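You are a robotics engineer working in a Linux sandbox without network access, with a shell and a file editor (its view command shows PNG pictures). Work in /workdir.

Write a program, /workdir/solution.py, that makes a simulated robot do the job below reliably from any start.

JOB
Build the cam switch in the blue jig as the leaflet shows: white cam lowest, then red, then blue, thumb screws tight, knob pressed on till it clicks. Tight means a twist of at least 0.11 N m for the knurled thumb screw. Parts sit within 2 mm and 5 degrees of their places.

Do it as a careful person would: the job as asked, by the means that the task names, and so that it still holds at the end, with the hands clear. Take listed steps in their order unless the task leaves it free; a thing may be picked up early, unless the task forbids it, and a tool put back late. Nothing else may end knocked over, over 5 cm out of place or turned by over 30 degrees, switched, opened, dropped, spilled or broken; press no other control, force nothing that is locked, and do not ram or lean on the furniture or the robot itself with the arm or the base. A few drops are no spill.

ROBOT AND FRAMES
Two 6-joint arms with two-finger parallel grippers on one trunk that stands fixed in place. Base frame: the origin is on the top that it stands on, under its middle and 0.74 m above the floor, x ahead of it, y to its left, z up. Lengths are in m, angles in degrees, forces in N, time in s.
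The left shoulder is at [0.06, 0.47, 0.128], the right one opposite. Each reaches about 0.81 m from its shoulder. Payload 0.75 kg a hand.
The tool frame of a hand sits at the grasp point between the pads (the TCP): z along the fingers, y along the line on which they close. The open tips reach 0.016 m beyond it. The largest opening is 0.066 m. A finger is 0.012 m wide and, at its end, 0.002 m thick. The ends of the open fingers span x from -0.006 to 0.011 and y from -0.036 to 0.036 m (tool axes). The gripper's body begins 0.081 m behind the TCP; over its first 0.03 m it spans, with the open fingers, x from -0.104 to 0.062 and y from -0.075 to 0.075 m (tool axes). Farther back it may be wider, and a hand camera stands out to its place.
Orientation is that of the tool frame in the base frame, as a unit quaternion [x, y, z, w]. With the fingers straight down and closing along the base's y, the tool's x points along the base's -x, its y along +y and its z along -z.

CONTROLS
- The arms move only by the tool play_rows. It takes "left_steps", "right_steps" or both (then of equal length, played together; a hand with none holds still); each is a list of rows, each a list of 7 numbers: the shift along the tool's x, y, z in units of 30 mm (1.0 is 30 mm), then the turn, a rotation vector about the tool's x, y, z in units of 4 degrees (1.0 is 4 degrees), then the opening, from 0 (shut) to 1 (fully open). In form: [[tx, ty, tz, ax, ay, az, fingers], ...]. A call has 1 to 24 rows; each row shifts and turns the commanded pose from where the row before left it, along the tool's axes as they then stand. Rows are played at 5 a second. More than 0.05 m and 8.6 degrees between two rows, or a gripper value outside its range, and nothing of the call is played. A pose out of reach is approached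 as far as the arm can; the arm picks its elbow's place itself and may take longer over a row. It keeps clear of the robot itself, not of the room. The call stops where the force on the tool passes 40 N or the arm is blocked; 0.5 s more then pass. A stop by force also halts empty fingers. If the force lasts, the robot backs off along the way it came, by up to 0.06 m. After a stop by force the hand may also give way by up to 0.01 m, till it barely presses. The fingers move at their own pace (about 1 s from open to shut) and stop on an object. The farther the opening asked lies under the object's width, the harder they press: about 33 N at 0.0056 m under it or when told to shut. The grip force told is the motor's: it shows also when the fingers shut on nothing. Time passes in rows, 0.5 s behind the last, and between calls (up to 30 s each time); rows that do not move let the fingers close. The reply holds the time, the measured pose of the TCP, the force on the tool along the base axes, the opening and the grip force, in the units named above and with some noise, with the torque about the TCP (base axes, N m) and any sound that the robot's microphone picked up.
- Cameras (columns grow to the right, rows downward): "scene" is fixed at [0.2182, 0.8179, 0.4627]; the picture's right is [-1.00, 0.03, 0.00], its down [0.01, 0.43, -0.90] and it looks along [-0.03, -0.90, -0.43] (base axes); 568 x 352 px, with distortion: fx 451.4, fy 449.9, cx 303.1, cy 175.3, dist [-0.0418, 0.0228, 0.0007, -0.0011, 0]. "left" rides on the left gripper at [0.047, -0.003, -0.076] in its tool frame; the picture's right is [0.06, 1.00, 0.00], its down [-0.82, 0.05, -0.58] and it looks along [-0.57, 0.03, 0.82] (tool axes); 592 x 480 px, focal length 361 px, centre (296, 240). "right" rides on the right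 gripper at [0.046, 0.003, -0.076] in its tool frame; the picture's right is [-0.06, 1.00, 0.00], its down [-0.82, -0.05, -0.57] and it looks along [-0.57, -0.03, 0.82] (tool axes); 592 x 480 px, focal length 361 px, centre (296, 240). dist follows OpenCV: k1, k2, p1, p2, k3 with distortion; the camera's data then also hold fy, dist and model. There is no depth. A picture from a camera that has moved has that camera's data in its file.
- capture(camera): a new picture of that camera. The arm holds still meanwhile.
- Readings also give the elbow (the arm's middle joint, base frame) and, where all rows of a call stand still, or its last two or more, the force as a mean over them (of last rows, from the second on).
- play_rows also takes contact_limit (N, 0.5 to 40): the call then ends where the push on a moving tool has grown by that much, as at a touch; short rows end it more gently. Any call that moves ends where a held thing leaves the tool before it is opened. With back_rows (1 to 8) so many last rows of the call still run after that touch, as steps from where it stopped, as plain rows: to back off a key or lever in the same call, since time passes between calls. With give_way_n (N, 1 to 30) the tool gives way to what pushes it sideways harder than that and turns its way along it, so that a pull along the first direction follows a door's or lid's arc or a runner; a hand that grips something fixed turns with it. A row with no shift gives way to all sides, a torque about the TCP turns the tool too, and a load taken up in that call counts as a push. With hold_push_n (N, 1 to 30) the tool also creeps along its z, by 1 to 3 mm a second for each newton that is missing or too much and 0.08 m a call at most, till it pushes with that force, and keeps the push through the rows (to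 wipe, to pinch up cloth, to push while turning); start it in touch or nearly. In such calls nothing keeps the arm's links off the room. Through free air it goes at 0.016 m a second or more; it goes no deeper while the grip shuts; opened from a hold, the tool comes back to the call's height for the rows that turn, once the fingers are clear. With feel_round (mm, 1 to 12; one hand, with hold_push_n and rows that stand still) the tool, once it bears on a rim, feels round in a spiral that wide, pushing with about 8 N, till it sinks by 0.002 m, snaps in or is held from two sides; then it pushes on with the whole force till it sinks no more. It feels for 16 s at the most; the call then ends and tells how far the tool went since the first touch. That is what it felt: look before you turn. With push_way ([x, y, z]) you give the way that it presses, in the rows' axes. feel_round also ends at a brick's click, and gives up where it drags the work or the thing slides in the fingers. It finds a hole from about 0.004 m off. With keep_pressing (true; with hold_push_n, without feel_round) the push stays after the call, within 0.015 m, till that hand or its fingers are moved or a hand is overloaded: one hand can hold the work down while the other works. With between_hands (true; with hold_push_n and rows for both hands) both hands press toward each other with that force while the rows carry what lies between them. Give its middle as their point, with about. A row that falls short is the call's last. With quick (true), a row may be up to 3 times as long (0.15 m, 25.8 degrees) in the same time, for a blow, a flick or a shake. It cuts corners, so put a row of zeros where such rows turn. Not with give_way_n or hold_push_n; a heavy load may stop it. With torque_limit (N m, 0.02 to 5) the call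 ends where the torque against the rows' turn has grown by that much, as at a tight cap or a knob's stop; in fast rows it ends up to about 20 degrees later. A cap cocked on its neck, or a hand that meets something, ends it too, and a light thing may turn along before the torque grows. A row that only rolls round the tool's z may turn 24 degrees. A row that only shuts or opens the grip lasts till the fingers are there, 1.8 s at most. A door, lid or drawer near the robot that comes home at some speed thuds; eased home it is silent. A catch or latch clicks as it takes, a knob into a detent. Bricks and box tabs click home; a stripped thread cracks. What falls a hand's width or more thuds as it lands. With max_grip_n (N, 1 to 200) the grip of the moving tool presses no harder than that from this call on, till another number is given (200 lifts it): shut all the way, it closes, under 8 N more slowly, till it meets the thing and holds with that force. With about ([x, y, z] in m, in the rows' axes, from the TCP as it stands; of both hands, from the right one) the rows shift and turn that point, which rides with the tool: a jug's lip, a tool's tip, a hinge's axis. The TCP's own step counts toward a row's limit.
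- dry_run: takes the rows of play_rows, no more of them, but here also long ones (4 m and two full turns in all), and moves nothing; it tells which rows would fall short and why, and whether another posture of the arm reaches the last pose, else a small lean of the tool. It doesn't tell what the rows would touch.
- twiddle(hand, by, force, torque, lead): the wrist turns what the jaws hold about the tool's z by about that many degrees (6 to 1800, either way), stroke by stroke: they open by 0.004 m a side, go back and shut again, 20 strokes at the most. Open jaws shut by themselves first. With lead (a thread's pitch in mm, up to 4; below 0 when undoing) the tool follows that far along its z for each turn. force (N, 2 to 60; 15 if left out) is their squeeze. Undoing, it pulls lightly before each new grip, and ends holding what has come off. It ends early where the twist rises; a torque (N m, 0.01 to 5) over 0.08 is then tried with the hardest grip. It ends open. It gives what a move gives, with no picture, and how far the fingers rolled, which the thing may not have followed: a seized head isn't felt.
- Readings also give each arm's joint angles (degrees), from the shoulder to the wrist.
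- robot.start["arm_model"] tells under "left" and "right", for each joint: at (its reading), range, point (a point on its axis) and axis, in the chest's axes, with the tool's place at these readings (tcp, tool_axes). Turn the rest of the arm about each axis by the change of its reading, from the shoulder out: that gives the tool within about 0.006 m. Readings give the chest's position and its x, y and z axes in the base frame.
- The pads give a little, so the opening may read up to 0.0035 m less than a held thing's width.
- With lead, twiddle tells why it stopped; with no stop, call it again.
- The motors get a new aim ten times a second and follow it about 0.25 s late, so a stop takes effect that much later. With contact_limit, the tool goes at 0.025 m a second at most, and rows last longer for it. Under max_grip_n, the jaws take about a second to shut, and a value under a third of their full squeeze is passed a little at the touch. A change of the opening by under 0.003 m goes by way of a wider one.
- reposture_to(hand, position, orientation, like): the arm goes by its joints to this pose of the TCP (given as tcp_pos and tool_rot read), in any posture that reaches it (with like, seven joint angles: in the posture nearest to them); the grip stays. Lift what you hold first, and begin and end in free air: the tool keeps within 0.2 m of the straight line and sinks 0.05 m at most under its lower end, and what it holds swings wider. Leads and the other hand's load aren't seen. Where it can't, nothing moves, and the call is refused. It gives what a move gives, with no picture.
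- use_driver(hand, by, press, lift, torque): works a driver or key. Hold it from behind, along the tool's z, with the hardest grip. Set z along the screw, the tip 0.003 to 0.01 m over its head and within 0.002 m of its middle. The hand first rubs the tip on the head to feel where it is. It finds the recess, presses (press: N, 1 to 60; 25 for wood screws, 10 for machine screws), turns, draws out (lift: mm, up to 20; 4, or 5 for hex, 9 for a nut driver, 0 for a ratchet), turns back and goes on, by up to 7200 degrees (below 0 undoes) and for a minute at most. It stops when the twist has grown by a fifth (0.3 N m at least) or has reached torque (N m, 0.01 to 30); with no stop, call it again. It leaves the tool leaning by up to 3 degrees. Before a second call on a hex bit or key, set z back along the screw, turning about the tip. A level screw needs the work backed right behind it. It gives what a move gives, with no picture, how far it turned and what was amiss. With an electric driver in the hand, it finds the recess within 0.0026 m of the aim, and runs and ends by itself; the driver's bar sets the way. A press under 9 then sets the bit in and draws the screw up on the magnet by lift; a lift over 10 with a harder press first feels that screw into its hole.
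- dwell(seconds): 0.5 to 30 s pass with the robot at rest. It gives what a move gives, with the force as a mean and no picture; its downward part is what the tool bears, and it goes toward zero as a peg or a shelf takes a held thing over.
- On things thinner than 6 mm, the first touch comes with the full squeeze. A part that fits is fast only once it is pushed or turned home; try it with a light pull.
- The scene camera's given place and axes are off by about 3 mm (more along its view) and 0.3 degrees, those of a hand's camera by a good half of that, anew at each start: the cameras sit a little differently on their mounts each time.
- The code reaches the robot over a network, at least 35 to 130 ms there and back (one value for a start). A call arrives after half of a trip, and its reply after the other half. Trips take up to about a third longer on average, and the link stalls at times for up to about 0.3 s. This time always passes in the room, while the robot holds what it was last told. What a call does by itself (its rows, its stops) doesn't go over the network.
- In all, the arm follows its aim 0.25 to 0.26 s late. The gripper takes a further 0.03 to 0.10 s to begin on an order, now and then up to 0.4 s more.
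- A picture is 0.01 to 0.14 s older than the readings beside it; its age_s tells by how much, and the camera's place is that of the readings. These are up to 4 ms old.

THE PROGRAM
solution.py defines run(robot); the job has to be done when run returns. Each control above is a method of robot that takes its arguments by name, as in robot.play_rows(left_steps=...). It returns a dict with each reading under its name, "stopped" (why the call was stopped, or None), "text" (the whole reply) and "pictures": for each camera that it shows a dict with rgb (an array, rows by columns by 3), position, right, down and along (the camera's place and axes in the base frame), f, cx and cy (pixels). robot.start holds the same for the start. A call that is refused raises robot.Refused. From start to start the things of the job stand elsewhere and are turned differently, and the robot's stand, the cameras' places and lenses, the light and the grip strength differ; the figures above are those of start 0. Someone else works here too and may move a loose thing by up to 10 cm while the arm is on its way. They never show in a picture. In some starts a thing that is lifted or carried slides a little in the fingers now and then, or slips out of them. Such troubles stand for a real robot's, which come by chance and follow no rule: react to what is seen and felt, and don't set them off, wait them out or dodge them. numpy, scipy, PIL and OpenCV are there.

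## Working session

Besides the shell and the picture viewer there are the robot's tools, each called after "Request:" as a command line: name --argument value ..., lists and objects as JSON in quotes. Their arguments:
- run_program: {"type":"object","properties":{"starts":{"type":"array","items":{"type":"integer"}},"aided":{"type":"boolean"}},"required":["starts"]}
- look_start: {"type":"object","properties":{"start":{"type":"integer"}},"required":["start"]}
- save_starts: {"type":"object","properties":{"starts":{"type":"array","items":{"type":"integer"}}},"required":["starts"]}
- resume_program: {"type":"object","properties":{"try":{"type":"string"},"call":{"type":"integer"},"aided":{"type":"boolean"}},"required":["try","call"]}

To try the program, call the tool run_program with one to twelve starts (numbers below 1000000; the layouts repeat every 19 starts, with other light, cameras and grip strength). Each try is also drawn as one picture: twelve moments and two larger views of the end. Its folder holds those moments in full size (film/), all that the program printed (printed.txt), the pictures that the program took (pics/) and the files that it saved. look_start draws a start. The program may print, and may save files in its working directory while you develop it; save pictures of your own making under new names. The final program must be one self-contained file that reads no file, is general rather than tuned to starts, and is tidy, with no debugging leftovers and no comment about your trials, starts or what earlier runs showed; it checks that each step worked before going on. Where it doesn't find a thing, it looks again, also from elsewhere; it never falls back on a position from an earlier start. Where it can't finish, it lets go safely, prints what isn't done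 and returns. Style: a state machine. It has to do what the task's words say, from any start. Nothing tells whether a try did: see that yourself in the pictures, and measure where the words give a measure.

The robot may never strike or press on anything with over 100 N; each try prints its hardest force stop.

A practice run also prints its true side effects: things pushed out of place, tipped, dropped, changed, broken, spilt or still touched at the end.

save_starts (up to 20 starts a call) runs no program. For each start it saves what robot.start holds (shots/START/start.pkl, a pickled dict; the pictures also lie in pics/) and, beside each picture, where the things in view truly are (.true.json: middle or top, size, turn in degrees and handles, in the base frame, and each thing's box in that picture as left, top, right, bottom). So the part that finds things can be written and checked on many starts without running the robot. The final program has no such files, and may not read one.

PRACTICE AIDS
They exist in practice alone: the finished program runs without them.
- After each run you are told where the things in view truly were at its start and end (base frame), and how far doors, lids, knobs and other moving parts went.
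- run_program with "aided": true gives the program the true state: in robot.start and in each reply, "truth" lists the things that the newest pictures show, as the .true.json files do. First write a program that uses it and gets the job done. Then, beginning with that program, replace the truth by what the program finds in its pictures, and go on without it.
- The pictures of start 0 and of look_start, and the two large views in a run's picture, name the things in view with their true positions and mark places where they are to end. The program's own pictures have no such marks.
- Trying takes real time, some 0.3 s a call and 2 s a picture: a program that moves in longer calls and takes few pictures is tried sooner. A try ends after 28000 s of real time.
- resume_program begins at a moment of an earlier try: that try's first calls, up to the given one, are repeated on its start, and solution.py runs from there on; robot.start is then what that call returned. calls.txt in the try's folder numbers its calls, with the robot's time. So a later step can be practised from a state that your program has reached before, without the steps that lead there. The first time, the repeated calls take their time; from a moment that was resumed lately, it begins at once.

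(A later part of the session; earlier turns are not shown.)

```bash
cd /workdir && cat src/job.py
```

```text
# ---------------------------------------------------------------- the job

Plan = namedtuple('Plan', 'cost arm thing hold width opening seat')
SURVEY = [(25, 290, 25), (55, 370, 0), (85, 290, 0), (100, 170, 0), (55, 200, 10)]
JUST_TAKEN = np.array([2, 0.4, 0.6, 0.01, 0.01, 0.02])
STEADY = np.array([1, 0.3, 0.25, 0.005, 0.005, 0.01])
SLID = np.array([4, 0.4, 4, 0.012, 0.12, 0.02])


def raised(place, by):
    return pose((0, 0, by)) @ place


def hovering(pick):
    """From where the hand looks at what it is about to take."""
    return raised(pick, 17) @ pose((0, 0, -28))


def crowding(room):
    """The cost of having only so many mm of room."""
    return 0.0 if room > 10 else 0.5 * (10 - room) + 4 * max(0, 4 - room) + 20 * max(0, 1 - room)


def strain(arm, tool):
    """The cost of a posture: a wrist turned far from its middle, or the hand close to the mast."""
    roll = np.degrees(abs(arm.model.joints(tool)[5]))
    return max(0.0, roll - 45) / 15 + max(0.0, roll - 140) + max(0.0, 12 - clearance(carry(tool, OPEN_HAND), MAST))


class Builder:
    """The state machine: each state does one thing, checks it and returns the next state."""

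    def __init__(self, robot):
        self.link = Link(robot)
        self.arms = [Arm(self.link, hand) for hand in ('left', 'right')]
        self.bench = Bench([arm.model for arm in self.arms])
        self.plan = self.held = None
        self.attempts = 0

    def run(self):
        state = self.survey
        while state is not None:
            note_state(self, state)  #dev
            state = state()

    @property
    def step(self):
        return STEPS[len(self.bench.built)]

    # -- getting about

    def way(self, arm, goal, onward=()):
        """A route to a pose, and through others after it, that the robot would follow; or None."""
        if not arm.sure_of_aim:
            arm.regain_aim()
        points = hand_points(max(arm.opening(), arm.grip))
        if self.held is not None and arm is self.plan.arm:
            points = np.vstack([points, carry(self.held, SHAPES[self.step.name].points[::5])])
        beyond = [arm.model.joints(place) for place in onward]
        tried = islice(routes(arm, goal, points, self.bench.obstacles()), 3)
        return next((path for path in tried if arm.allows(path + beyond)), None)

    def travel(self, arm, goal):
        path = self.way(arm, goal)
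        return path is not None and arm.follow(path, 40, 1)

    def park(self, arm):
        goal = hanging((290, 450 * arm.side, 200), 0)
        return np.linalg.norm((arm.tool() - goal)[:3, 3]) < 40 or self.travel(arm, goal)

    def visit(self, arm, point, back=45, height=150, turn=0):
        """Takes a hand to where its camera has a point in view; tells whether it got there."""
        toward = point - arm.model.shoulder
        heading = np.arctan2(toward[1], toward[0]) + np.radians(turn)
        return self.travel(arm, hanging((point[0], point[1], height), heading) @ pose((back, 0, 0)))

    # -- planning

    def plans(self, thing):
        """Ways to take a thing and to set it in its seat."""
        step, around = self.step, self.bench.obstacles(thing) + MAST
        standing = MAST + [obstacle for name, place in self.bench.built if name == 'screw' and step.name != 'screw'
                           for obstacle in obstacles_of(name, self.bench.jig @ place)]
        turns = {'foot': (0,), 'screw': range(0, 360, 45)}.get(step.name, (0, 180))
        for arm, (cost, width, hold) in product(self.arms, holds_for(step.name)):
            pick = thing.pose @ hold
            if any(arm.model.joints(place) is None for place in (pick, hovering(pick), raised(pick, 65))):
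                continue
            openings = [min(width + spare, FULL_OPENING) for spare in (12, 7)]
            rooms = [crowding(clearance(carry(pick, hand_points(opening)), around)) + 3 * k
                     for k, opening in enumerate(openings)]
            cost += min(rooms) + strain(arm, pick) + np.linalg.norm(pick[:3, 3] - arm.model.shoulder) / 40
            cost += min(30, self.bench.ground.intrusion(carry(pick, OPEN_HAND)) / 2)
            for turn in turns:
                seat = upright(step.seat, np.radians(turn))
                put = self.bench.jig @ seat @ hold
                if cost < 150 and all(arm.model.joints(raised(put, by)) is not None for by in (0, step.mouth + 30)):
                    extra = 2 * strain(arm, put) + crowding(clearance(carry(put, hand_points(openings[1])), standing))
                    yield Plan(cost + extra, arm, thing, hold, width, openings[int(np.argmin(rooms))], seat)

    def feasible(self, plan):
        for arm in self.arms:
            if arm is not plan.arm:
                self.park(arm)
        pick, put = plan.thing.pose @ plan.hold, self.bench.jig @ plan.seat @ plan.hold
        return (self.way(plan.arm, hovering(pick), [raised(pick, 17), pick]) is not None
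                and self.way(plan.arm, raised(put, self.step.mouth + 25), [put]) is not None)

    # -- seeing

    def fit_held(self, view, spread=STEADY):
        """Brings the held part's pose in the hand up to date; tells whether it was seen."""
        members, guess = [(SHAPES[self.step.name], np.eye(4))], inverse(view.mount) @ self.held
        axes = np.kron(np.eye(2), self.held[:3, :3])
        tight, loose = (axes.T @ np.diag(1 / np.square(sizes)) @ axes for sizes in (spread, SLID))
        fit = best_of(fit_edges(view, members, guess, tight, (), (5, 3, 2), start)
                      for start in (guess, slide(view, members, guess, 8)[1]))
        moved = np.linalg.norm(gap(guess, fit.place)[:3]) > (0.5 if spread is STEADY else 2.5)
        if moved or fit.score < 0.6:
            tipped = [inverse(view.mount) @ pose((0, 0, 12 + down), rotation_of(Y * tip)) @ pose((0, 0, -12)) @ self.held
                      for down, tip in product((0, 3, 6), np.radians([0, 4, -4, 9, -9, 15, -15]))]
            other = best_of(fit_edges(view, members, guess, loose, (), (5, 3, 2), slide(view, members, start, 20)[1])
                            for start in tipped)
            note('doubt', fit.score, other.score, gap(self.held, view.mount @ other.place))  #dev
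            fit = other if other.score > fit.score + 0.02 else fit
        note_fit(view, 'held', members, fit, (), gap(guess, fit.place))  #dev
        if fit.score > 0.5 and (moved or spread is not STEADY or np.linalg.norm(gap(guess, fit.place)[:3]) > 0.5):
            self.held = view.mount @ fit.place
        return fit.score > 0.45

    def sight_seat(self):
        """Looks at the held part and the stack together; the seat's pose as this arm reckons it, or None."""
        view = self.plan.arm.look()
        if not self.fit_held(view):
            return None
        stack = self.bench.find_stack(view, [(SHAPES[self.step.name], inverse(view.mount) @ self.held)])
        if stack.score < 0.45 and stack.count > 300:
            return None
        seat = (view.camera() @ stack.place if stack.score > 0.5 and stack.count > 120 else self.bench.jig) @ self.plan.seat
        if self.step.name == 'screw':
            seat = seat @ upright((0, 0, 0), yaw_of(inverse(seat) @ self.plan.arm.tool() @ self.held))
        return seat

    def find_screw(self, view, thing):
        """The fit of a screw that stands, perhaps leaning, in the holder."""
        holder = self.bench.named('holder')[0]
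        stand = best_fit(view, 'holder', [view.place(holder.pose)], 8, LYING)
        note_fit(view, 'holder', [(SHAPES['holder'], np.eye(4))], stand, (), 0)  #dev
        base = stand.place if stand.score > 0.5 else view.place(holder.pose)
        members, guess = [(SHAPES['screw'], np.eye(4))], base @ inverse(holder.pose) @ thing.pose
        fit = best_of(fit_edges(view, members, guess, np.array([1, 1, 0.7, 0.04, 0.04, 1e-3]), [(SHAPES['holder'], base)],
                                (8, 4, 2), nudged(guess, [0, 0, 0, a, b, 0]))
                      for a, b in ((0, 0), (0.03, 0), (-0.03, 0), (0, 0.03), (0, -0.03)))
        note_fit(view, 'screw', members, fit, [(SHAPES['holder'], base)], gap(guess, fit.place))  #dev
        return fit

    def holding(self):
        return abs(self.plan.arm.opening() + 1.2 - self.plan.width) < 2.5

    # -- states

    def survey(self):
        """Looks over the table with both hands' cameras."""
        self.views = []
        for arm in self.arms:
            arm.regain_aim()
            for angle, reach, turn in SURVEY:
                heading = -arm.side * np.radians(angle)
                position = arm.model.shoulder * (1, 1, 0) + (reach * np.cos(heading), reach * np.sin(heading), 190)
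                arm.move(nudged(hanging(position, heading - arm.side * np.radians(turn)), [0, 0, 0, 0, 0.21, 0]), 45, 1)
                self.views.append(arm.look())
        self.bench.find_jig(self.views)
        return self.give_up if self.bench.jig is None else self.calibrate

    def calibrate(self):
        """Each hand looks at the jig from close by; then the earlier pictures are read again."""
        rough = len(self.bench.calibration.sightings)
        for arm in self.arms:
            self.park(arm)
        for arm in self.arms:
            good = 0
            for back, height, turn in ((45, 150, 0), (60, 130, 35), (60, 130, -35), (80, 180, 0), (45, 150, 70), (45, 150, -70)):
                if good < 2 and self.visit(arm, self.bench.jig[:3, 3], back, height, turn * arm.side):
                    self.views.append(arm.look())
                    good += self.bench.find_empty_jig(self.views[-1])
            self.park(arm)
            if not good:
                return self.give_up
        del self.bench.calibration.sightings[:rough]
        self.bench.calibration.solve(4)
        self.bench.find_jig(self.views[:2 * len(SURVEY)])
        for view in self.views:
            self.bench.take_in(view)
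        self.bench.add_screws()
        return self.choose

    def choose(self):
        if len(self.bench.built) >= LIMIT: return dev_end(self)  #dev
        if len(self.bench.built) == len(STEPS):
            return self.finish
        self.attempts += 1
        plans = sorted((plan for thing in self.bench.named(self.step.name) for plan in self.plans(thing)), key=lambda plan: plan.cost)
        plan = next(filter(self.feasible, plans[:80]), None)
        if plan is None or self.attempts > 3:
            return self.give_up
        self.plan = plan
        note_plan(self)  #dev
        return self.approach

    def approach(self):
        arm, thing = self.plan.arm, self.plan.thing
        arm.grip, before = FULL_OPENING, thing.pose
        hover = hovering(before @ self.plan.hold)
        if not (thing.name in LARGE and self.travel(arm, hover @ pose((18, 0, 0))) or self.travel(arm, hover)):
            return self.choose
        view = arm.look()
        if thing.name == 'screw':
            fit = self.find_screw(view, thing)
            self.target = view.camera() @ fit.place
            return self.grasp if fit.score > 0.5 else self.choose
        fit = self.bench.take_in(view).get(thing)
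        if fit is None or thing.name != self.step.name:
            return self.choose
        place = view.camera() @ fit.place
        self.target = levelled(place, place[2, 3])
        if abs(wrap(yaw_of(place) - yaw_of(before))) > np.pi / 2 and thing.name != 'foot':
            self.target = self.target @ HALF_TURN
        off = gap(before, self.target)
        return self.grasp if np.linalg.norm(off[:2]) < 6 and abs(off[5]) < 0.15 else self.choose

    def grasp(self):
        arm, plan, shape = self.plan.arm, self.plan, SHAPES[self.step.name]
        clear = min(shape.high[2] + TIP - plan.hold[2, 3], 14) + 4
        arm.grip = plan.opening
        if not arm.poise(self.target @ plan.hold, np.eye(4), clear + 2):
            return self.let_go
        view = arm.look()
        spread = np.array([3, 3, 0.7, 0.006, 0.006, 1e-3 if shape is SHAPES['screw'] else 0.05])
        fit = best_fit(view, self.step.name, [view.place(self.target)], 3, spread)
        note_fit(view, 'near', [(shape, np.eye(4))], fit, (), gap(view.place(self.target), fit.place))  #dev
        if fit.score < 0.5:
            return self.let_go
        self.target = view.camera() @ fit.place
        pick = self.target @ plan.hold
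        arm.settle(pick, over=clear - 3, within=1.1, turn=1.5, lean=1.2, tries=4)
        start = arm.joints()
        arm.sink(start, pick[2, 3], arc=clear + 8, pace=6)
        over = arm.tool()[2, 3] - pick[2, 3]
        if over > 1.2:
            arm.sink(start, pick[2, 3] - min(over, 3), arc=clear + 8)
        held, nominal = inverse(arm.tool()) @ self.target, inverse(plan.hold)
        tipped = vector_of(held[:3, :3] @ nominal[:3, :3].T)[1]
        self.held = pose((held[0, 3], 0, held[2, 3]), rotation_of(Y * tipped) @ nominal[:3, :3])
        arm.set_grip(0)
        note('grip', arm.opening(), arm.reading('gripper_force'), gap(nominal, held))  #dev
        if not self.holding():
            return self.let_go
        self.bench.things.remove(plan.thing)
        lift = 55 if self.step.name == 'screw' else 25
        arm.move(self.target @ pose((0, 0, lift)) @ inverse(self.target) @ arm.tool(), 12, 1)
        if not self.holding() or not self.fit_held(arm.look(), JUST_TAKEN):
            return self.give_up
        return self.bring

    def bring(self):
        arm = self.plan.arm
        over = raised(self.bench.jig @ self.plan.seat, self.step.mouth + 22)
        if not self.travel(arm, over @ inverse(self.held)) or not self.holding():
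            return self.give_up
        seat = self.sight_seat()
        if seat is None:
            return self.give_up
        arm.poise(raised(seat, self.step.mouth - 1), self.held, 10)
        return self.align

    def align(self):
        arm = self.plan.arm
        for _ in range(5):
            self.seat = self.sight_seat()
            if self.seat is None or not self.holding():
                return self.give_up
            goal = raised(self.seat, self.step.mouth - 1)
            if arm.settle(goal, self.held, 2.5, 0.65, 0.8, 1.0, 0):
                break
            arm.settle(goal, self.held, 4)
        return self.insert

    def insert(self):
        arm, step = self.plan.arm, self.step
        start, level = arm.joints(), self.seat[2, 3]
        lowest = carry(inverse(self.held), [(-3, 0, TIP), (9, 0, TIP)])[:, 2].min()
        floor = {'bridge': step.mouth - lowest, 'screw': 9}.get(step.name, 0)
        arc = (arm.tool() @ self.held)[2, 3] - level - step.mouth + 3
        for depth in np.linspace(step.mouth - 3, floor - 2.5, int((step.mouth - floor) / 5) + 2):
            arm.sink(start, level + depth, self.held, arc)
            height = (arm.tool() @ self.held)[2, 3] - level
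            if height > depth + 4.5:
                break
        note('inserted', height, floor)  #dev
        self.sight_seat()  #dev
        if height > floor + 2.5 and step.name != 'knob':
            self.attempts += 1
            if self.attempts > 5:
                return self.give_up
            arm.move(raised(arm.tool(), step.mouth + 8 - height), 8)
            arm.poise(raised(self.seat, step.mouth - 1), self.held, 10)
            return self.align
        return {'screw': self.tighten, 'knob': self.press}.get(step.name, self.release)

    def tighten(self):
        arm = self.plan.arm
        for _ in range(4):
            reply = self.link.call('twiddle', hand=arm.hand, by=1800, force=15, torque=0.16, lead=0.8)
            note('twiddle', {k: v for k, v in reply.items() if not k.startswith(('left_', 'right_', 'chest', 'pict', 'text'))}, (arm.tool() @ self.held)[2, 3])  #dev
            arm.aim, arm.sure_of_aim, arm.grip = arm.told_tool(), False, arm.opening()
            if 'twist' in reply['text']:
                break
        return self.release

    def press(self):
        arm = self.plan.arm
        reply = self.link.call('play_rows', **{f'{arm.hand}_steps': arm.rows([arm.aim] * 12)}, hold_push_n=25)
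        note('press', {k: v for k, v in reply.items() if not k.startswith(('left_', 'right_', 'chest', 'pict', 'text'))}, (arm.tool() @ self.held)[2, 3])  #dev
        arm.aim, arm.sure_of_aim = arm.told_tool(), False
        return self.release

    def release(self):
        arm = self.plan.arm
        if arm.sure_of_aim:
            arm.play(arm.aims([arm.command_for(arm.joints(), np.zeros(6))], 5))
        arm.set_grip(self.plan.width + 8)
        self.held = None
        arm.move(raised(arm.tool(), 26), 8)
        arm.grip = FULL_OPENING
        for back in (40, 20, 0):
            path = arm.line(raised(arm.tool(), 28) @ pose((back, 0, 0)))
            if path and arm.allows(path):
                arm.follow(path, 15, 1)
                break
        return self.check

    def is_seated(self, view):
        """Whether a view shows the part in its seat."""
        name = self.step.name
        members = [(SHAPES[name], np.eye(4))]
        stack = self.bench.find_stack(view, [(SHAPES[name], view.place(self.bench.jig @ self.plan.seat))])
        base = stack.place if stack.score > 0.5 else view.place(self.bench.jig)
        guess = base @ self.plan.seat
        if name == 'bridge':
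            pixels = view.project(carry(guess, list(product(np.linspace(-2.8, 2.8, 7), np.linspace(-5, 5, 9), [12.8]))))
            share = view.sample((view.colours['copper'] | view.colours['glare']).astype(np.float32), pixels).mean()
            note('copper', 100 * share)  #dev
            return share > 0.8
        blockers = [(shape, base @ place) for shape, place in self.bench.members()]
        fit = best_of(fit_edges(view, members, guess, np.array([0.5, 0.5, 5, 0.03, 0.03, 0.08]), blockers, (5, 3, 2),
                                guess @ pose((0, 0, by))) for by in (0, 3, 6, 10, 14))
        off = gap(guess, fit.place)
        note_fit(view, 'placed', members, fit, blockers, off)  #dev
        if name in ('screw', 'knob'): return True  #dev
        return fit.score > 0.5 and abs(off[2] - 0.5) < 3

    def check(self):
        if not self.is_seated(self.plan.arm.look()):
            return self.give_up
        self.bench.built.append((name, self.plan.seat))
        self.attempts = 0
        return self.choose

    def let_go(self):
        arm = self.plan.arm
        arm.set_grip(self.plan.opening)
        self.held = None
        arm.move(hovering(arm.tool()), 10)
        return self.choose

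    def give_up(self):
        print('Not done:', ', '.join(step.name for step in STEPS[len(self.bench.built):]))
        return None

    def finish(self):
        for arm in self.arms:
            self.park(arm)
        return None


def run(robot):
    Builder(robot).run()
```

```bash
cd /workdir && cat src/geom.py src/kin.py src/model.py src/track.py
```

```text
import math
from collections import namedtuple
from itertools import islice, product

import cv2
import numpy as np
from scipy.spatial.transform import Rotation

# ---------------------------------------------------------------- poses (mm, 4 x 4)


def pose(position=(0, 0, 0), rotation=None):
    matrix = np.eye(4)
    matrix[:3, 3] = position
    if rotation is not None:
        matrix[:3, :3] = rotation
    return matrix


def rotation_of(vector):
    x, y, z = map(float, vector)
    angle = math.sqrt(x * x + y * y + z * z) + 1e-30
    cross = np.array([[0, -z, y], [z, 0, -x], [-y, x, 0]]) / angle
    return np.eye(3) + math.sin(angle) * cross + (1 - math.cos(angle)) * cross @ cross


def vector_of(rotation):
    return Rotation.from_matrix(rotation).as_rotvec()


def upright(position, yaw=0.0):
    return pose(position, rotation_of((0, 0, yaw)))


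def inverse(matrix):
    back = matrix[:3, :3].T
    return pose(-back @ matrix[:3, 3], back)


def carry(matrix, points):
    return np.asarray(points, float) @ matrix[:3, :3].T + matrix[:3, 3]


def nudged(matrix, step):
    """The pose shifted and turned along its own axes."""
    return matrix @ pose(step[:3], rotation_of(step[3:]))


def gap(start, end):
    """The shift and turn from one pose to another, along the first one's axes."""
    between = inverse(start) @ end
    return np.r_[between[:3, 3], vector_of(between[:3, :3])]


def yaw_of(matrix):
    return np.arctan2(matrix[1, 0], matrix[0, 0])


def levelled(matrix, height=0.0):
    return upright((matrix[0, 3], matrix[1, 3], height), yaw_of(matrix))


def wrap(angle, period=2 * np.pi):
    return (angle + period / 2) % period - period / 2


def unit(vectors):
    return vectors / np.maximum(np.linalg.norm(vectors, axis=-1, keepdims=True), 1e-12)


# ---------------------------------------------------------------- shapes


def box(half_x, half_y, cut=0.0):
    """A rectangle's outline; its corners may be cut, each by its own length."""
    corners = []
    for k, (sx, sy) in enumerate(((1, 1), (-1, 1), (-1, -1), (1, -1))):
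        length = np.broadcast_to(cut, 4)[k]
        ends = [(sx * half_x, sy * (half_y - length)), (sx * (half_x - length), sy * half_y)]
        corners += ends[::sx * sy] if length else ends[:1]
    return np.array(corners, float)


def oval(a, b=None, turn=0.0):
    angles = np.arange(24) * np.pi / 12
    points = np.c_[a * np.cos(angles), (b or a) * np.sin(angles)]
    return points @ rotation_of((0, 0, np.radians(turn)))[:2, :2].T


class Block:
    """An outline swept through levels of (height, inset): a solid, a hole or, with one level, a mark."""

    def __init__(self, outline, levels, at=(0, 0), hole=False, faint=(), core=None):
        along = unit(np.roll(outline, -1, 0) - outline)
        inward = np.c_[-along[:, 1], along[:, 0]]
        before = np.roll(inward, 1, 0)
        mitre = (inward + before) / (1 + (inward * before).sum(1))[:, None]
        self.rings = np.array([np.c_[outline + at + inset * mitre, np.full(len(outline), z)] for z, inset in levels])
        self.hole, self.faint, self.round = hole, faint, len(outline) >= 24
        rise = self.rings[1:] - self.rings[:-1]
        self.normals = unit(np.cross(np.c_[along, np.zeros(len(along))], rise))
        self.core = core

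    def edges(self):
        """Rows of start, end, the two faces' normals, and whether it shows only as an outline."""
        up = np.tile([0.0, 0.0, 1.0], (self.rings.shape[1], 1))
        walls = list(-self.normals if self.hole else self.normals)
        faces = [up] + walls + [up] if self.hole or not walls else [-up] + walls + [up]
        rows = []
        for k, ring in enumerate(self.rings):
            if k not in self.faint:
                rows.append(np.c_[ring, np.roll(ring, -1, 0), faces[k], faces[k + 1], np.zeros(len(ring))])
        for k, wall in enumerate(walls):
            if self.rings[k + 1, 0, 2] - self.rings[k, 0, 2] > 2.5 and not (self.hole and self.round):
                rows.append(np.c_[self.rings[k], self.rings[k + 1], wall, np.roll(wall, 1, 0),
                                  np.full(len(wall), self.round)])
        return np.vstack(rows) if rows else np.zeros((0, 13))

    def volumes(self):
        """Convex pieces, each as the planes that bound it."""
        if self.core is not None:
            return self.core.volumes()

        def piece(first, last):
            normals = self.normals[first:last].reshape(-1, 3)
            offsets = (normals * self.rings[first:last].reshape(-1, 3)).sum(1)
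            caps = [[0, 0, -1, -self.rings[first, 0, 2]], [0, 0, 1, self.rings[last, 0, 2]]]
            return np.vstack([np.c_[normals, offsets], caps])

        count = len(self.normals)
        return [piece(k, k + 1) for k in range(count)] if self.hole else [piece(0, count)][:count]


def passage(planes, origins, rays, margin):
    """Where along each ray a convex piece begins and ends."""
    slope = planes[:, :3] @ rays.T + 1e-11
    cut = (planes[:, 3:] + margin - planes[:, :3] @ origins.T) / slope
    return np.where(slope < 0, cut, 0.0).max(0), np.where(slope > 0, cut, 1.0).min(0)


class Shape:
    """A part's blocks, with points along its edges."""

    def __init__(self, blocks, spacing=1.5, counts=None):
        self.solids = [v for b in blocks if not b.hole for v in b.volumes()]
        self.holes = [v for b in blocks if b.hole for v in b.volumes()]
        corners = np.vstack([b.rings.reshape(-1, 3) for b in blocks])
        self.low, self.high = corners.min(0), corners.max(0)
        self.bounds = np.c_[np.vstack([np.eye(3), -np.eye(3)]), np.r_[self.high, -self.low]]
        edges = np.vstack([b.edges() for b in blocks])
        lengths = np.linalg.norm(edges[:, 3:6] - edges[:, :3], axis=1)
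        self.counts = np.maximum(1, np.round(lengths / spacing)).astype(int) if counts is None else counts
        share = np.concatenate([(np.arange(n) + 0.5) / n for n in self.counts])[:, None]
        rows = np.repeat(edges, self.counts, 0)
        self.points = rows[:, :3] * (1 - share) + rows[:, 3:6] * share
        self.tangents = unit(rows[:, 3:6] - rows[:, :3])
        self.weights = np.repeat(np.minimum(1, lengths / self.counts / spacing), self.counts)
        self.faces = rows[:, 6:12].reshape(-1, 2, 3)
        self.limb = rows[:, 12] > 0

    def hides(self, points, eye):
        """Which points it hides from the eye (both in its own frame)."""
        hidden = np.zeros(len(points), bool)
        begin, end = passage(self.bounds, points, eye - points, 0.0)
        near = np.flatnonzero(begin < end)
        if not len(near):
            return hidden
        origins, rays = points[near], eye - points[near]
        voids = [passage(planes, origins, rays, 0.08) for planes in self.holes]
        for planes in self.solids:
            begin, end = passage(planes, origins, rays, -0.04)
            for _ in range(3):
                for first, last in voids:
                    begin = np.where((first <= begin) & (last > begin), last, begin)
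            hidden[near[begin < end]] = True
        return hidden

    def facing(self, eye):
        """The numbers of the edge points that show toward the eye."""
        cosines = np.einsum('nkj,nj->nk', self.faces, unit(eye - self.points))
        front = np.flatnonzero(np.where(self.limb, cosines.prod(1) < 0, cosines.max(1) > 0.03))
        return front[~self.hides(self.points[front], eye)]

# ---------------------------------------------------------------- arm geometry

UPPER_ARM, UPPER_ARM_BEND, FOREARM, HAND = 305.85, np.arctan2(59.55, 300), 300.0, 199.8
JOINT_LOW = np.radians([-172, -100, 14, -172, 8, -172])
JOINT_HIGH = np.radians([172, 68, 175, 172, 123, 172])
X, Y, Z = np.eye(3)


def hanging(position, heading):
    """The tool with its fingers down and its camera looking toward the heading."""
    return pose(position, rotation_of(Z * heading) @ np.diag([-1.0, 1.0, -1.0]))


def links(shoulder, joints):
    """The tool's pose, and each joint's point and axis."""
    waist = rotation_of(Z * joints[0])
    elbow = shoulder + waist @ rotation_of(Y * (joints[1] + UPPER_ARM_BEND)) @ Z * UPPER_ARM
    forearm = waist @ rotation_of(Y * (joints[1] + joints[2]))
    wrist = elbow + forearm @ Z * FOREARM
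    rolled = forearm @ rotation_of(Z * joints[3])
    tool = rolled @ rotation_of(Y * joints[4]) @ rotation_of(Z * joints[5])
    points = np.array([shoulder, shoulder, elbow, wrist, wrist, wrist])
    axes = np.array([Z, waist @ Y, waist @ Y, forearm @ Z, rolled @ Y, tool @ Z])
    return pose(wrist + tool @ Z * HAND, tool), points, axes


def joints_for(shoulder, tool):
    """The joint angles that give this pose with the elbow up, or None beyond the arm's length."""
    wrist = tool[:3, 3] - tool[:3, 2] * HAND - shoulder
    cosine = (wrist @ wrist - UPPER_ARM ** 2 - FOREARM ** 2) / (2 * UPPER_ARM * FOREARM)
    if abs(cosine) > 1:
        return None
    bend = np.arccos(cosine)
    waist = np.arctan2(wrist[1], wrist[0])
    lean = np.arctan2(np.hypot(*wrist[:2]), wrist[2]) - np.arctan2(FOREARM * np.sin(bend), UPPER_ARM + FOREARM * cosine)
    rest = (rotation_of(Z * waist) @ rotation_of(Y * (lean + bend))).T @ tool[:3, :3]
    return np.array([waist, lean - UPPER_ARM_BEND, bend + UPPER_ARM_BEND, np.arctan2(rest[1, 2], rest[0, 2]),
                     np.arccos(np.clip(rest[2, 2], -1, 1)), np.arctan2(rest[2, 1], -rest[2, 0])])


class ArmModel:
    """Where a tool truly is for its joint readings: joint offsets, sag and a shift of the shoulder."""
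    SPREAD = np.r_[np.radians([1, 0.6, 0.6, 2.2, 1.5, 2.5, 0.3, 0.5, 0.3, 0.6]), 2, 2, 2]

    def __init__(self, side):
        self.shoulder = np.array([60.0, 470.0 * side, 128.0])
        self.errors = np.zeros(13)

    def moments(self, joints):
        """How hard gravity turns each joint, on a scale of about one."""
        tool, points, axes = links(self.shoulder, joints)
        turning = (np.cross(points[3] + 100 * tool[:3, 2] - points, -Z) * axes).sum(1)
        return turning[1:5] / (300, 300, 100, 100)

    def bend(self, moments):
        return self.errors[:6] + np.r_[0, self.errors[6:10] * moments, 0]

    def links(self, joints, moments=None):
        moments = self.moments(joints) if moments is None else moments
        return links(self.shoulder + self.errors[10:], joints + self.bend(moments))

    def tool(self, joints):
        return self.links(joints)[0]

    def joints(self, tool):
        """The readings at which the tool truly has this pose, or None out of reach."""
        joints = bent = joints_for(self.shoulder + self.errors[10:], tool)
        if bent is None:
            return None
        for _ in range(3):
            joints = bent - self.bend(self.moments(joints))
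        return joints if np.all((joints > JOINT_LOW) & (joints < JOINT_HIGH)) else None


class Calibration:
    """Fits both arms' errors so that what they saw lies flat on the table and the jig stays in one place."""
    PLAY = np.radians([0.05, 0.05, 0.05, 0.2, 0.15, 0.2])
    SLACK = np.diag([0.2, 0.2, 0.3, 0.002, 0.002, 0.002]) ** 2

    def __init__(self, models):
        self.models, self.sightings, self.jig = models, [], None

    def learn(self, view, fit, is_jig=False):
        seen, moments = view.mount @ fit.place, view.model.moments(view.joints)
        self.sightings.append((view.model, view.joints, moments, seen, 4 * np.linalg.inv(fit.information), is_jig))
        if is_jig and self.jig is None:
            self.jig = levelled(view.camera() @ fit.place)

    def solve(self, rounds=2):
        for _ in range(rounds):
            normal = np.diag(np.r_[np.tile(1 / ArmModel.SPREAD ** 2, 2), 1e-6, 1e-6, 1e-2])
            pull = -normal @ np.r_[self.models[0].errors, self.models[1].errors, 0, 0, 0]
            for model, joints, moments, seen, covariance, is_jig in self.sightings:
                tool, points, axes = model.links(joints, moments)
                found = tool @ seen
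                rest = self.jig if is_jig else levelled(found)
                back = rest[:3, :3].T
                twists = np.vstack([back @ np.cross(axes, found[:3, 3] - points).T, back @ axes.T])
                jacobian, first = np.zeros((6, 29)), 13 * self.models.index(model)
                jacobian[:, first:first + 13] = np.c_[twists, twists[:, 1:5] * moments, np.vstack([back, 0 * back])]
                jacobian[:, 26:] = -np.eye(6)[:, [0, 1, 5]]
                rows = slice(0, 6) if is_jig else slice(2, 5)
                noise = covariance + twists * self.PLAY ** 2 @ twists.T + self.SLACK
                miss, jacobian, weight = gap(rest, found)[rows], jacobian[rows], np.linalg.inv(noise[rows, rows])
                weight /= np.sqrt(1 + miss @ weight @ miss / 9)
                normal += jacobian.T @ weight @ jacobian
                pull -= jacobian.T @ weight @ miss
            step = np.linalg.solve(normal, pull)
            for k, model in enumerate(self.models):
                model.errors += step[13 * k:13 * k + 13]
            if self.jig is not None:
                self.jig = nudged(self.jig, [step[26], step[27], 0, 0, 0, step[28]])

# ---------------------------------------------------------------- pictures

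MARGIN = 80


class Picture:
    """One camera picture; poses given to it are in the camera's frame."""

    def __init__(self, data):
        self.rgb = np.ascontiguousarray(data['rgb'][..., :3])
        self.tone = cv2.GaussianBlur(self.rgb.astype(np.float32), (0, 0), 0.5)
        self.focal = float(data['f'])
        self.centre = np.array([data['cx'], data['cy']], float) - 0.5
        self.size = np.array(self.rgb.shape[1::-1])
        axes = np.array([data['right'], data['down'], data['along']], float).T
        self.told = pose(1000 * np.array(data['position'], float), Rotation.from_matrix(axes).as_matrix())
        self.free = np.ones(self.rgb.shape[:2], bool)

    def project(self, points):
        return self.centre + self.focal * points[..., :2] / np.maximum(points[..., 2:], 1.0)

    def rays(self, pixels):
        flat = (np.asarray(pixels, float) - self.centre) / self.focal
        return np.concatenate([flat, np.ones(flat.shape[:-1] + (1,))], -1)

    def shows(self, pixels, border=3):
        inside = ((pixels >= border) & (pixels < self.size - border - 1)).all(-1)
        index = np.clip(np.round(pixels), 0, self.size - 1).astype(int)
        return inside & self.free[index[..., 1], index[..., 0]]

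    def sample(self, image, pixels):
        grid = np.ascontiguousarray(pixels.reshape(len(pixels), -1, 2), np.float32)
        values = cv2.remap(image, grid, None, cv2.INTER_LINEAR, borderMode=cv2.BORDER_REPLICATE)
        return values.reshape(pixels.shape[:-1] + image.shape[2:])

    def crossings(self, pixels, normals, reach):
        """Offsets and strengths of the changes of colour along each normal."""
        steps = np.arange(-reach - 1.5, reach + 1.6, 0.5)
        sideways = normals[:, ::-1] * (-1, 1)
        grid = (pixels[:, None, None] + steps[:, None, None] * normals[:, None, None]
                + np.array([-1.2, 0, 1.2])[:, None] * sideways[:, None, None])
        profile = self.sample(self.tone, grid).mean(2)
        slope = np.sqrt(((profile[:, 3:] - profile[:, :-3]) ** 2).mean(2)) / 1.5
        left, middle, right = slope[:, :-2], slope[:, 1:-1], slope[:, 2:]
        gain = 8 / np.sqrt(profile[:, 2:-3].mean(2) + 8)
        peak = (middle >= left) & (middle > right) & (middle * gain > 1.5)
        offsets = steps[1:-4] + 0.75 + 0.25 * (left - right) / np.minimum(left - 2 * middle + right, -1e-6) * peak
        strengths = np.where(peak, middle * gain, 0.0)
        best = np.argsort(-strengths, 1)[:, :4]
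        return np.take_along_axis(offsets, best, 1), np.take_along_axis(strengths, best, 1)


def visible_edges(picture, members, place, blockers=()):
    """Points, tangents and weights of the edges in view of a group of (shape, pose in the group)."""
    found = []
    placed = [(shape, place @ own) for shape, own in members]
    for (shape, own), (_, seen) in zip(members, placed):
        index = shape.facing(inverse(seen)[:3, 3])
        points = carry(seen, shape.points[index])
        keep = picture.shows(picture.project(points)) & (points[:, 2] > 10)
        index, points = index[keep], points[keep]
        for other, there in placed + list(blockers):
            if there is not seen and len(index):
                back = inverse(there)
                keep = ~other.hides(carry(back, points), back[:3, 3])
                index, points = index[keep], points[keep]
        found.append(np.c_[carry(own, shape.points[index]), shape.tangents[index] @ own[:3, :3].T,
                           shape.weights[index]])
    found = np.vstack(found)
    return found[:, :3], found[:, 3:6], found[:, 6]


def edge_normals(picture, place, points, tangents):
    pixels = picture.project(carry(place, points))
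    along = picture.project(carry(place, points + 0.1 * tangents)) - pixels
    return pixels, unit(along)[:, ::-1] * (-1, 1)


def edge_jacobian(picture, place, points, normals):
    """How far each edge point moves along its normal for a nudge of the pose."""
    seen = carry(place, points)
    depth = seen[:, 2:]
    pull = np.c_[normals, -(normals * seen[:, :2]).sum(1, keepdims=True) / depth] * picture.focal / depth
    pull = pull @ place[:3, :3]
    return np.c_[pull, np.cross(points, pull)]


class Fit:
    """A pose found in a picture, how sure it is, and the share of the expected edges that were there."""

    def __init__(self, place, information, score, count):
        self.place, self.information, self.score, self.count = place, information, score, count


def fit_edges(picture, members, guess, spread, blockers=(), reaches=(8, 4, 2), start=None):
    """Moves a guessed pose till the group's edges lie on the picture's; spread is how far it may be off."""
    prior = np.diag(1 / np.square(spread)) if np.ndim(spread) == 1 else spread
    place, information, score = guess if start is None else start, prior, 0.0
    for stage, reach in enumerate(reaches):
        if stage in (0, len(reaches) - 1):
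            points, tangents, weights = visible_edges(picture, members, place, blockers)
        if len(points) < 8:
            return Fit(place, prior, 0.0, 0)
        pixels, normals = edge_normals(picture, place, points, tangents)
        offsets, strengths = picture.crossings(pixels, normals, reach)
        clear = strengths / (strengths + 6)
        for width in np.geomspace(reach / 1.5, max(0.5, reach / 4), 5):
            moved = ((picture.project(carry(place, points)) - pixels) * normals).sum(1)
            misses = offsets - moved[:, None]
            liking = clear * np.exp(-0.5 * (misses / width) ** 2)
            total = liking.sum(1)
            miss = (liking * misses).sum(1) / (total + 1e-9)
            trust = weights * total / (total + 0.15) / max(1.0, width) ** 2
            jacobian = edge_jacobian(picture, place, points, normals)
            information = jacobian.T @ (jacobian * trust[:, None]) + prior
            place = nudged(place, np.linalg.solve(information, jacobian.T @ (trust * miss) - prior @ gap(guess, place)))
        hit = (np.minimum(1, strengths / 5) * np.exp(-0.5 * (misses / 0.8) ** 2)).max(1)
        score = float(hit @ weights / weights.sum())
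    return Fit(place, information, score, float(weights.sum()))


def best_of(fits):
    return max(fits, key=lambda fit: fit.score)


def polished(picture, members, guess, spread, fit, blockers=()):
    """Tries to better a fit from poses tipped a little each way."""
    for _ in range(3):
        better = best_of(fit_edges(picture, members, guess, spread, blockers, (8, 4, 2), nudged(fit.place, [0, 0, 0, a, b, 0]))
                         for a, b in ((0, 0), (0.06, 0), (-0.06, 0), (0, 0.06), (0, -0.06)))
        if better.score < fit.score + 0.01:
            break
        fit = better
    return fit


def slopes_of(picture):
    """For eight directions, how sharply the colour changes along it, near each pixel."""
    if not hasattr(picture, 'slopes'):
        dx = cv2.Sobel(picture.tone, cv2.CV_32F, 1, 0, scale=1 / 8)
        dy = cv2.Sobel(picture.tone, cv2.CV_32F, 0, 1, scale=1 / 8)
        xx, xy, yy = (dx * dx).mean(2), (dx * dy).mean(2), (dy * dy).mean(2)
        size, direction = np.sqrt(xx + yy), 0.5 * np.arctan2(2 * xy, xx - yy)
        size = np.clip((size * 8 / np.sqrt(picture.tone.mean(2) + 8) - 1) / 5, 0, 1) * picture.free
        picture.sharp = size
        layers = [np.square(np.square(np.square(np.cos(direction - k * np.pi / 8)))) * size for k in range(8)]
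        layers = [cv2.GaussianBlur(cv2.dilate(layer.astype(np.float32), np.ones((3, 3))), (0, 0), 0.8) for layer in layers]
        picture.slopes = np.pad(layers, ((0, 0), (MARGIN, MARGIN), (MARGIN, MARGIN)))
    return picture.slopes


def slide(picture, members, place, radius, blockers=()):
    """The best shift of a group's edges across the picture: its score and the pose turned about the camera."""
    points, tangents, weights = visible_edges(picture, members, place, blockers)
    if len(points) < 8:
        return 0.0, place
    some = slice(None, None, max(1, len(points) // 150))
    pixels, normals = edge_normals(picture, place, points[some], tangents[some])
    bins = np.round(np.arctan2(normals[:, 1], normals[:, 0]) * 8 / np.pi).astype(int) % 8
    slopes, radius = slopes_of(picture), min(radius, MARGIN)
    votes = np.zeros((2 * radius + 1, 2 * radius + 1), np.float32)
    for (u, v), k, weight in zip(np.round(pixels).astype(int) + MARGIN - radius, bins, weights[some]):
        votes += weight * slopes[k, v:v + 2 * radius + 1, u:u + 2 * radius + 1]
    shift = np.array(np.unravel_index(votes.argmax(), votes.shape))[::-1] - radius
    before, after = unit(picture.rays([pixels.mean(0), pixels.mean(0) + shift]))
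    return votes.max() / weights[some].sum(), pose(rotation=rotation_of(np.cross(before, after))) @ place
```

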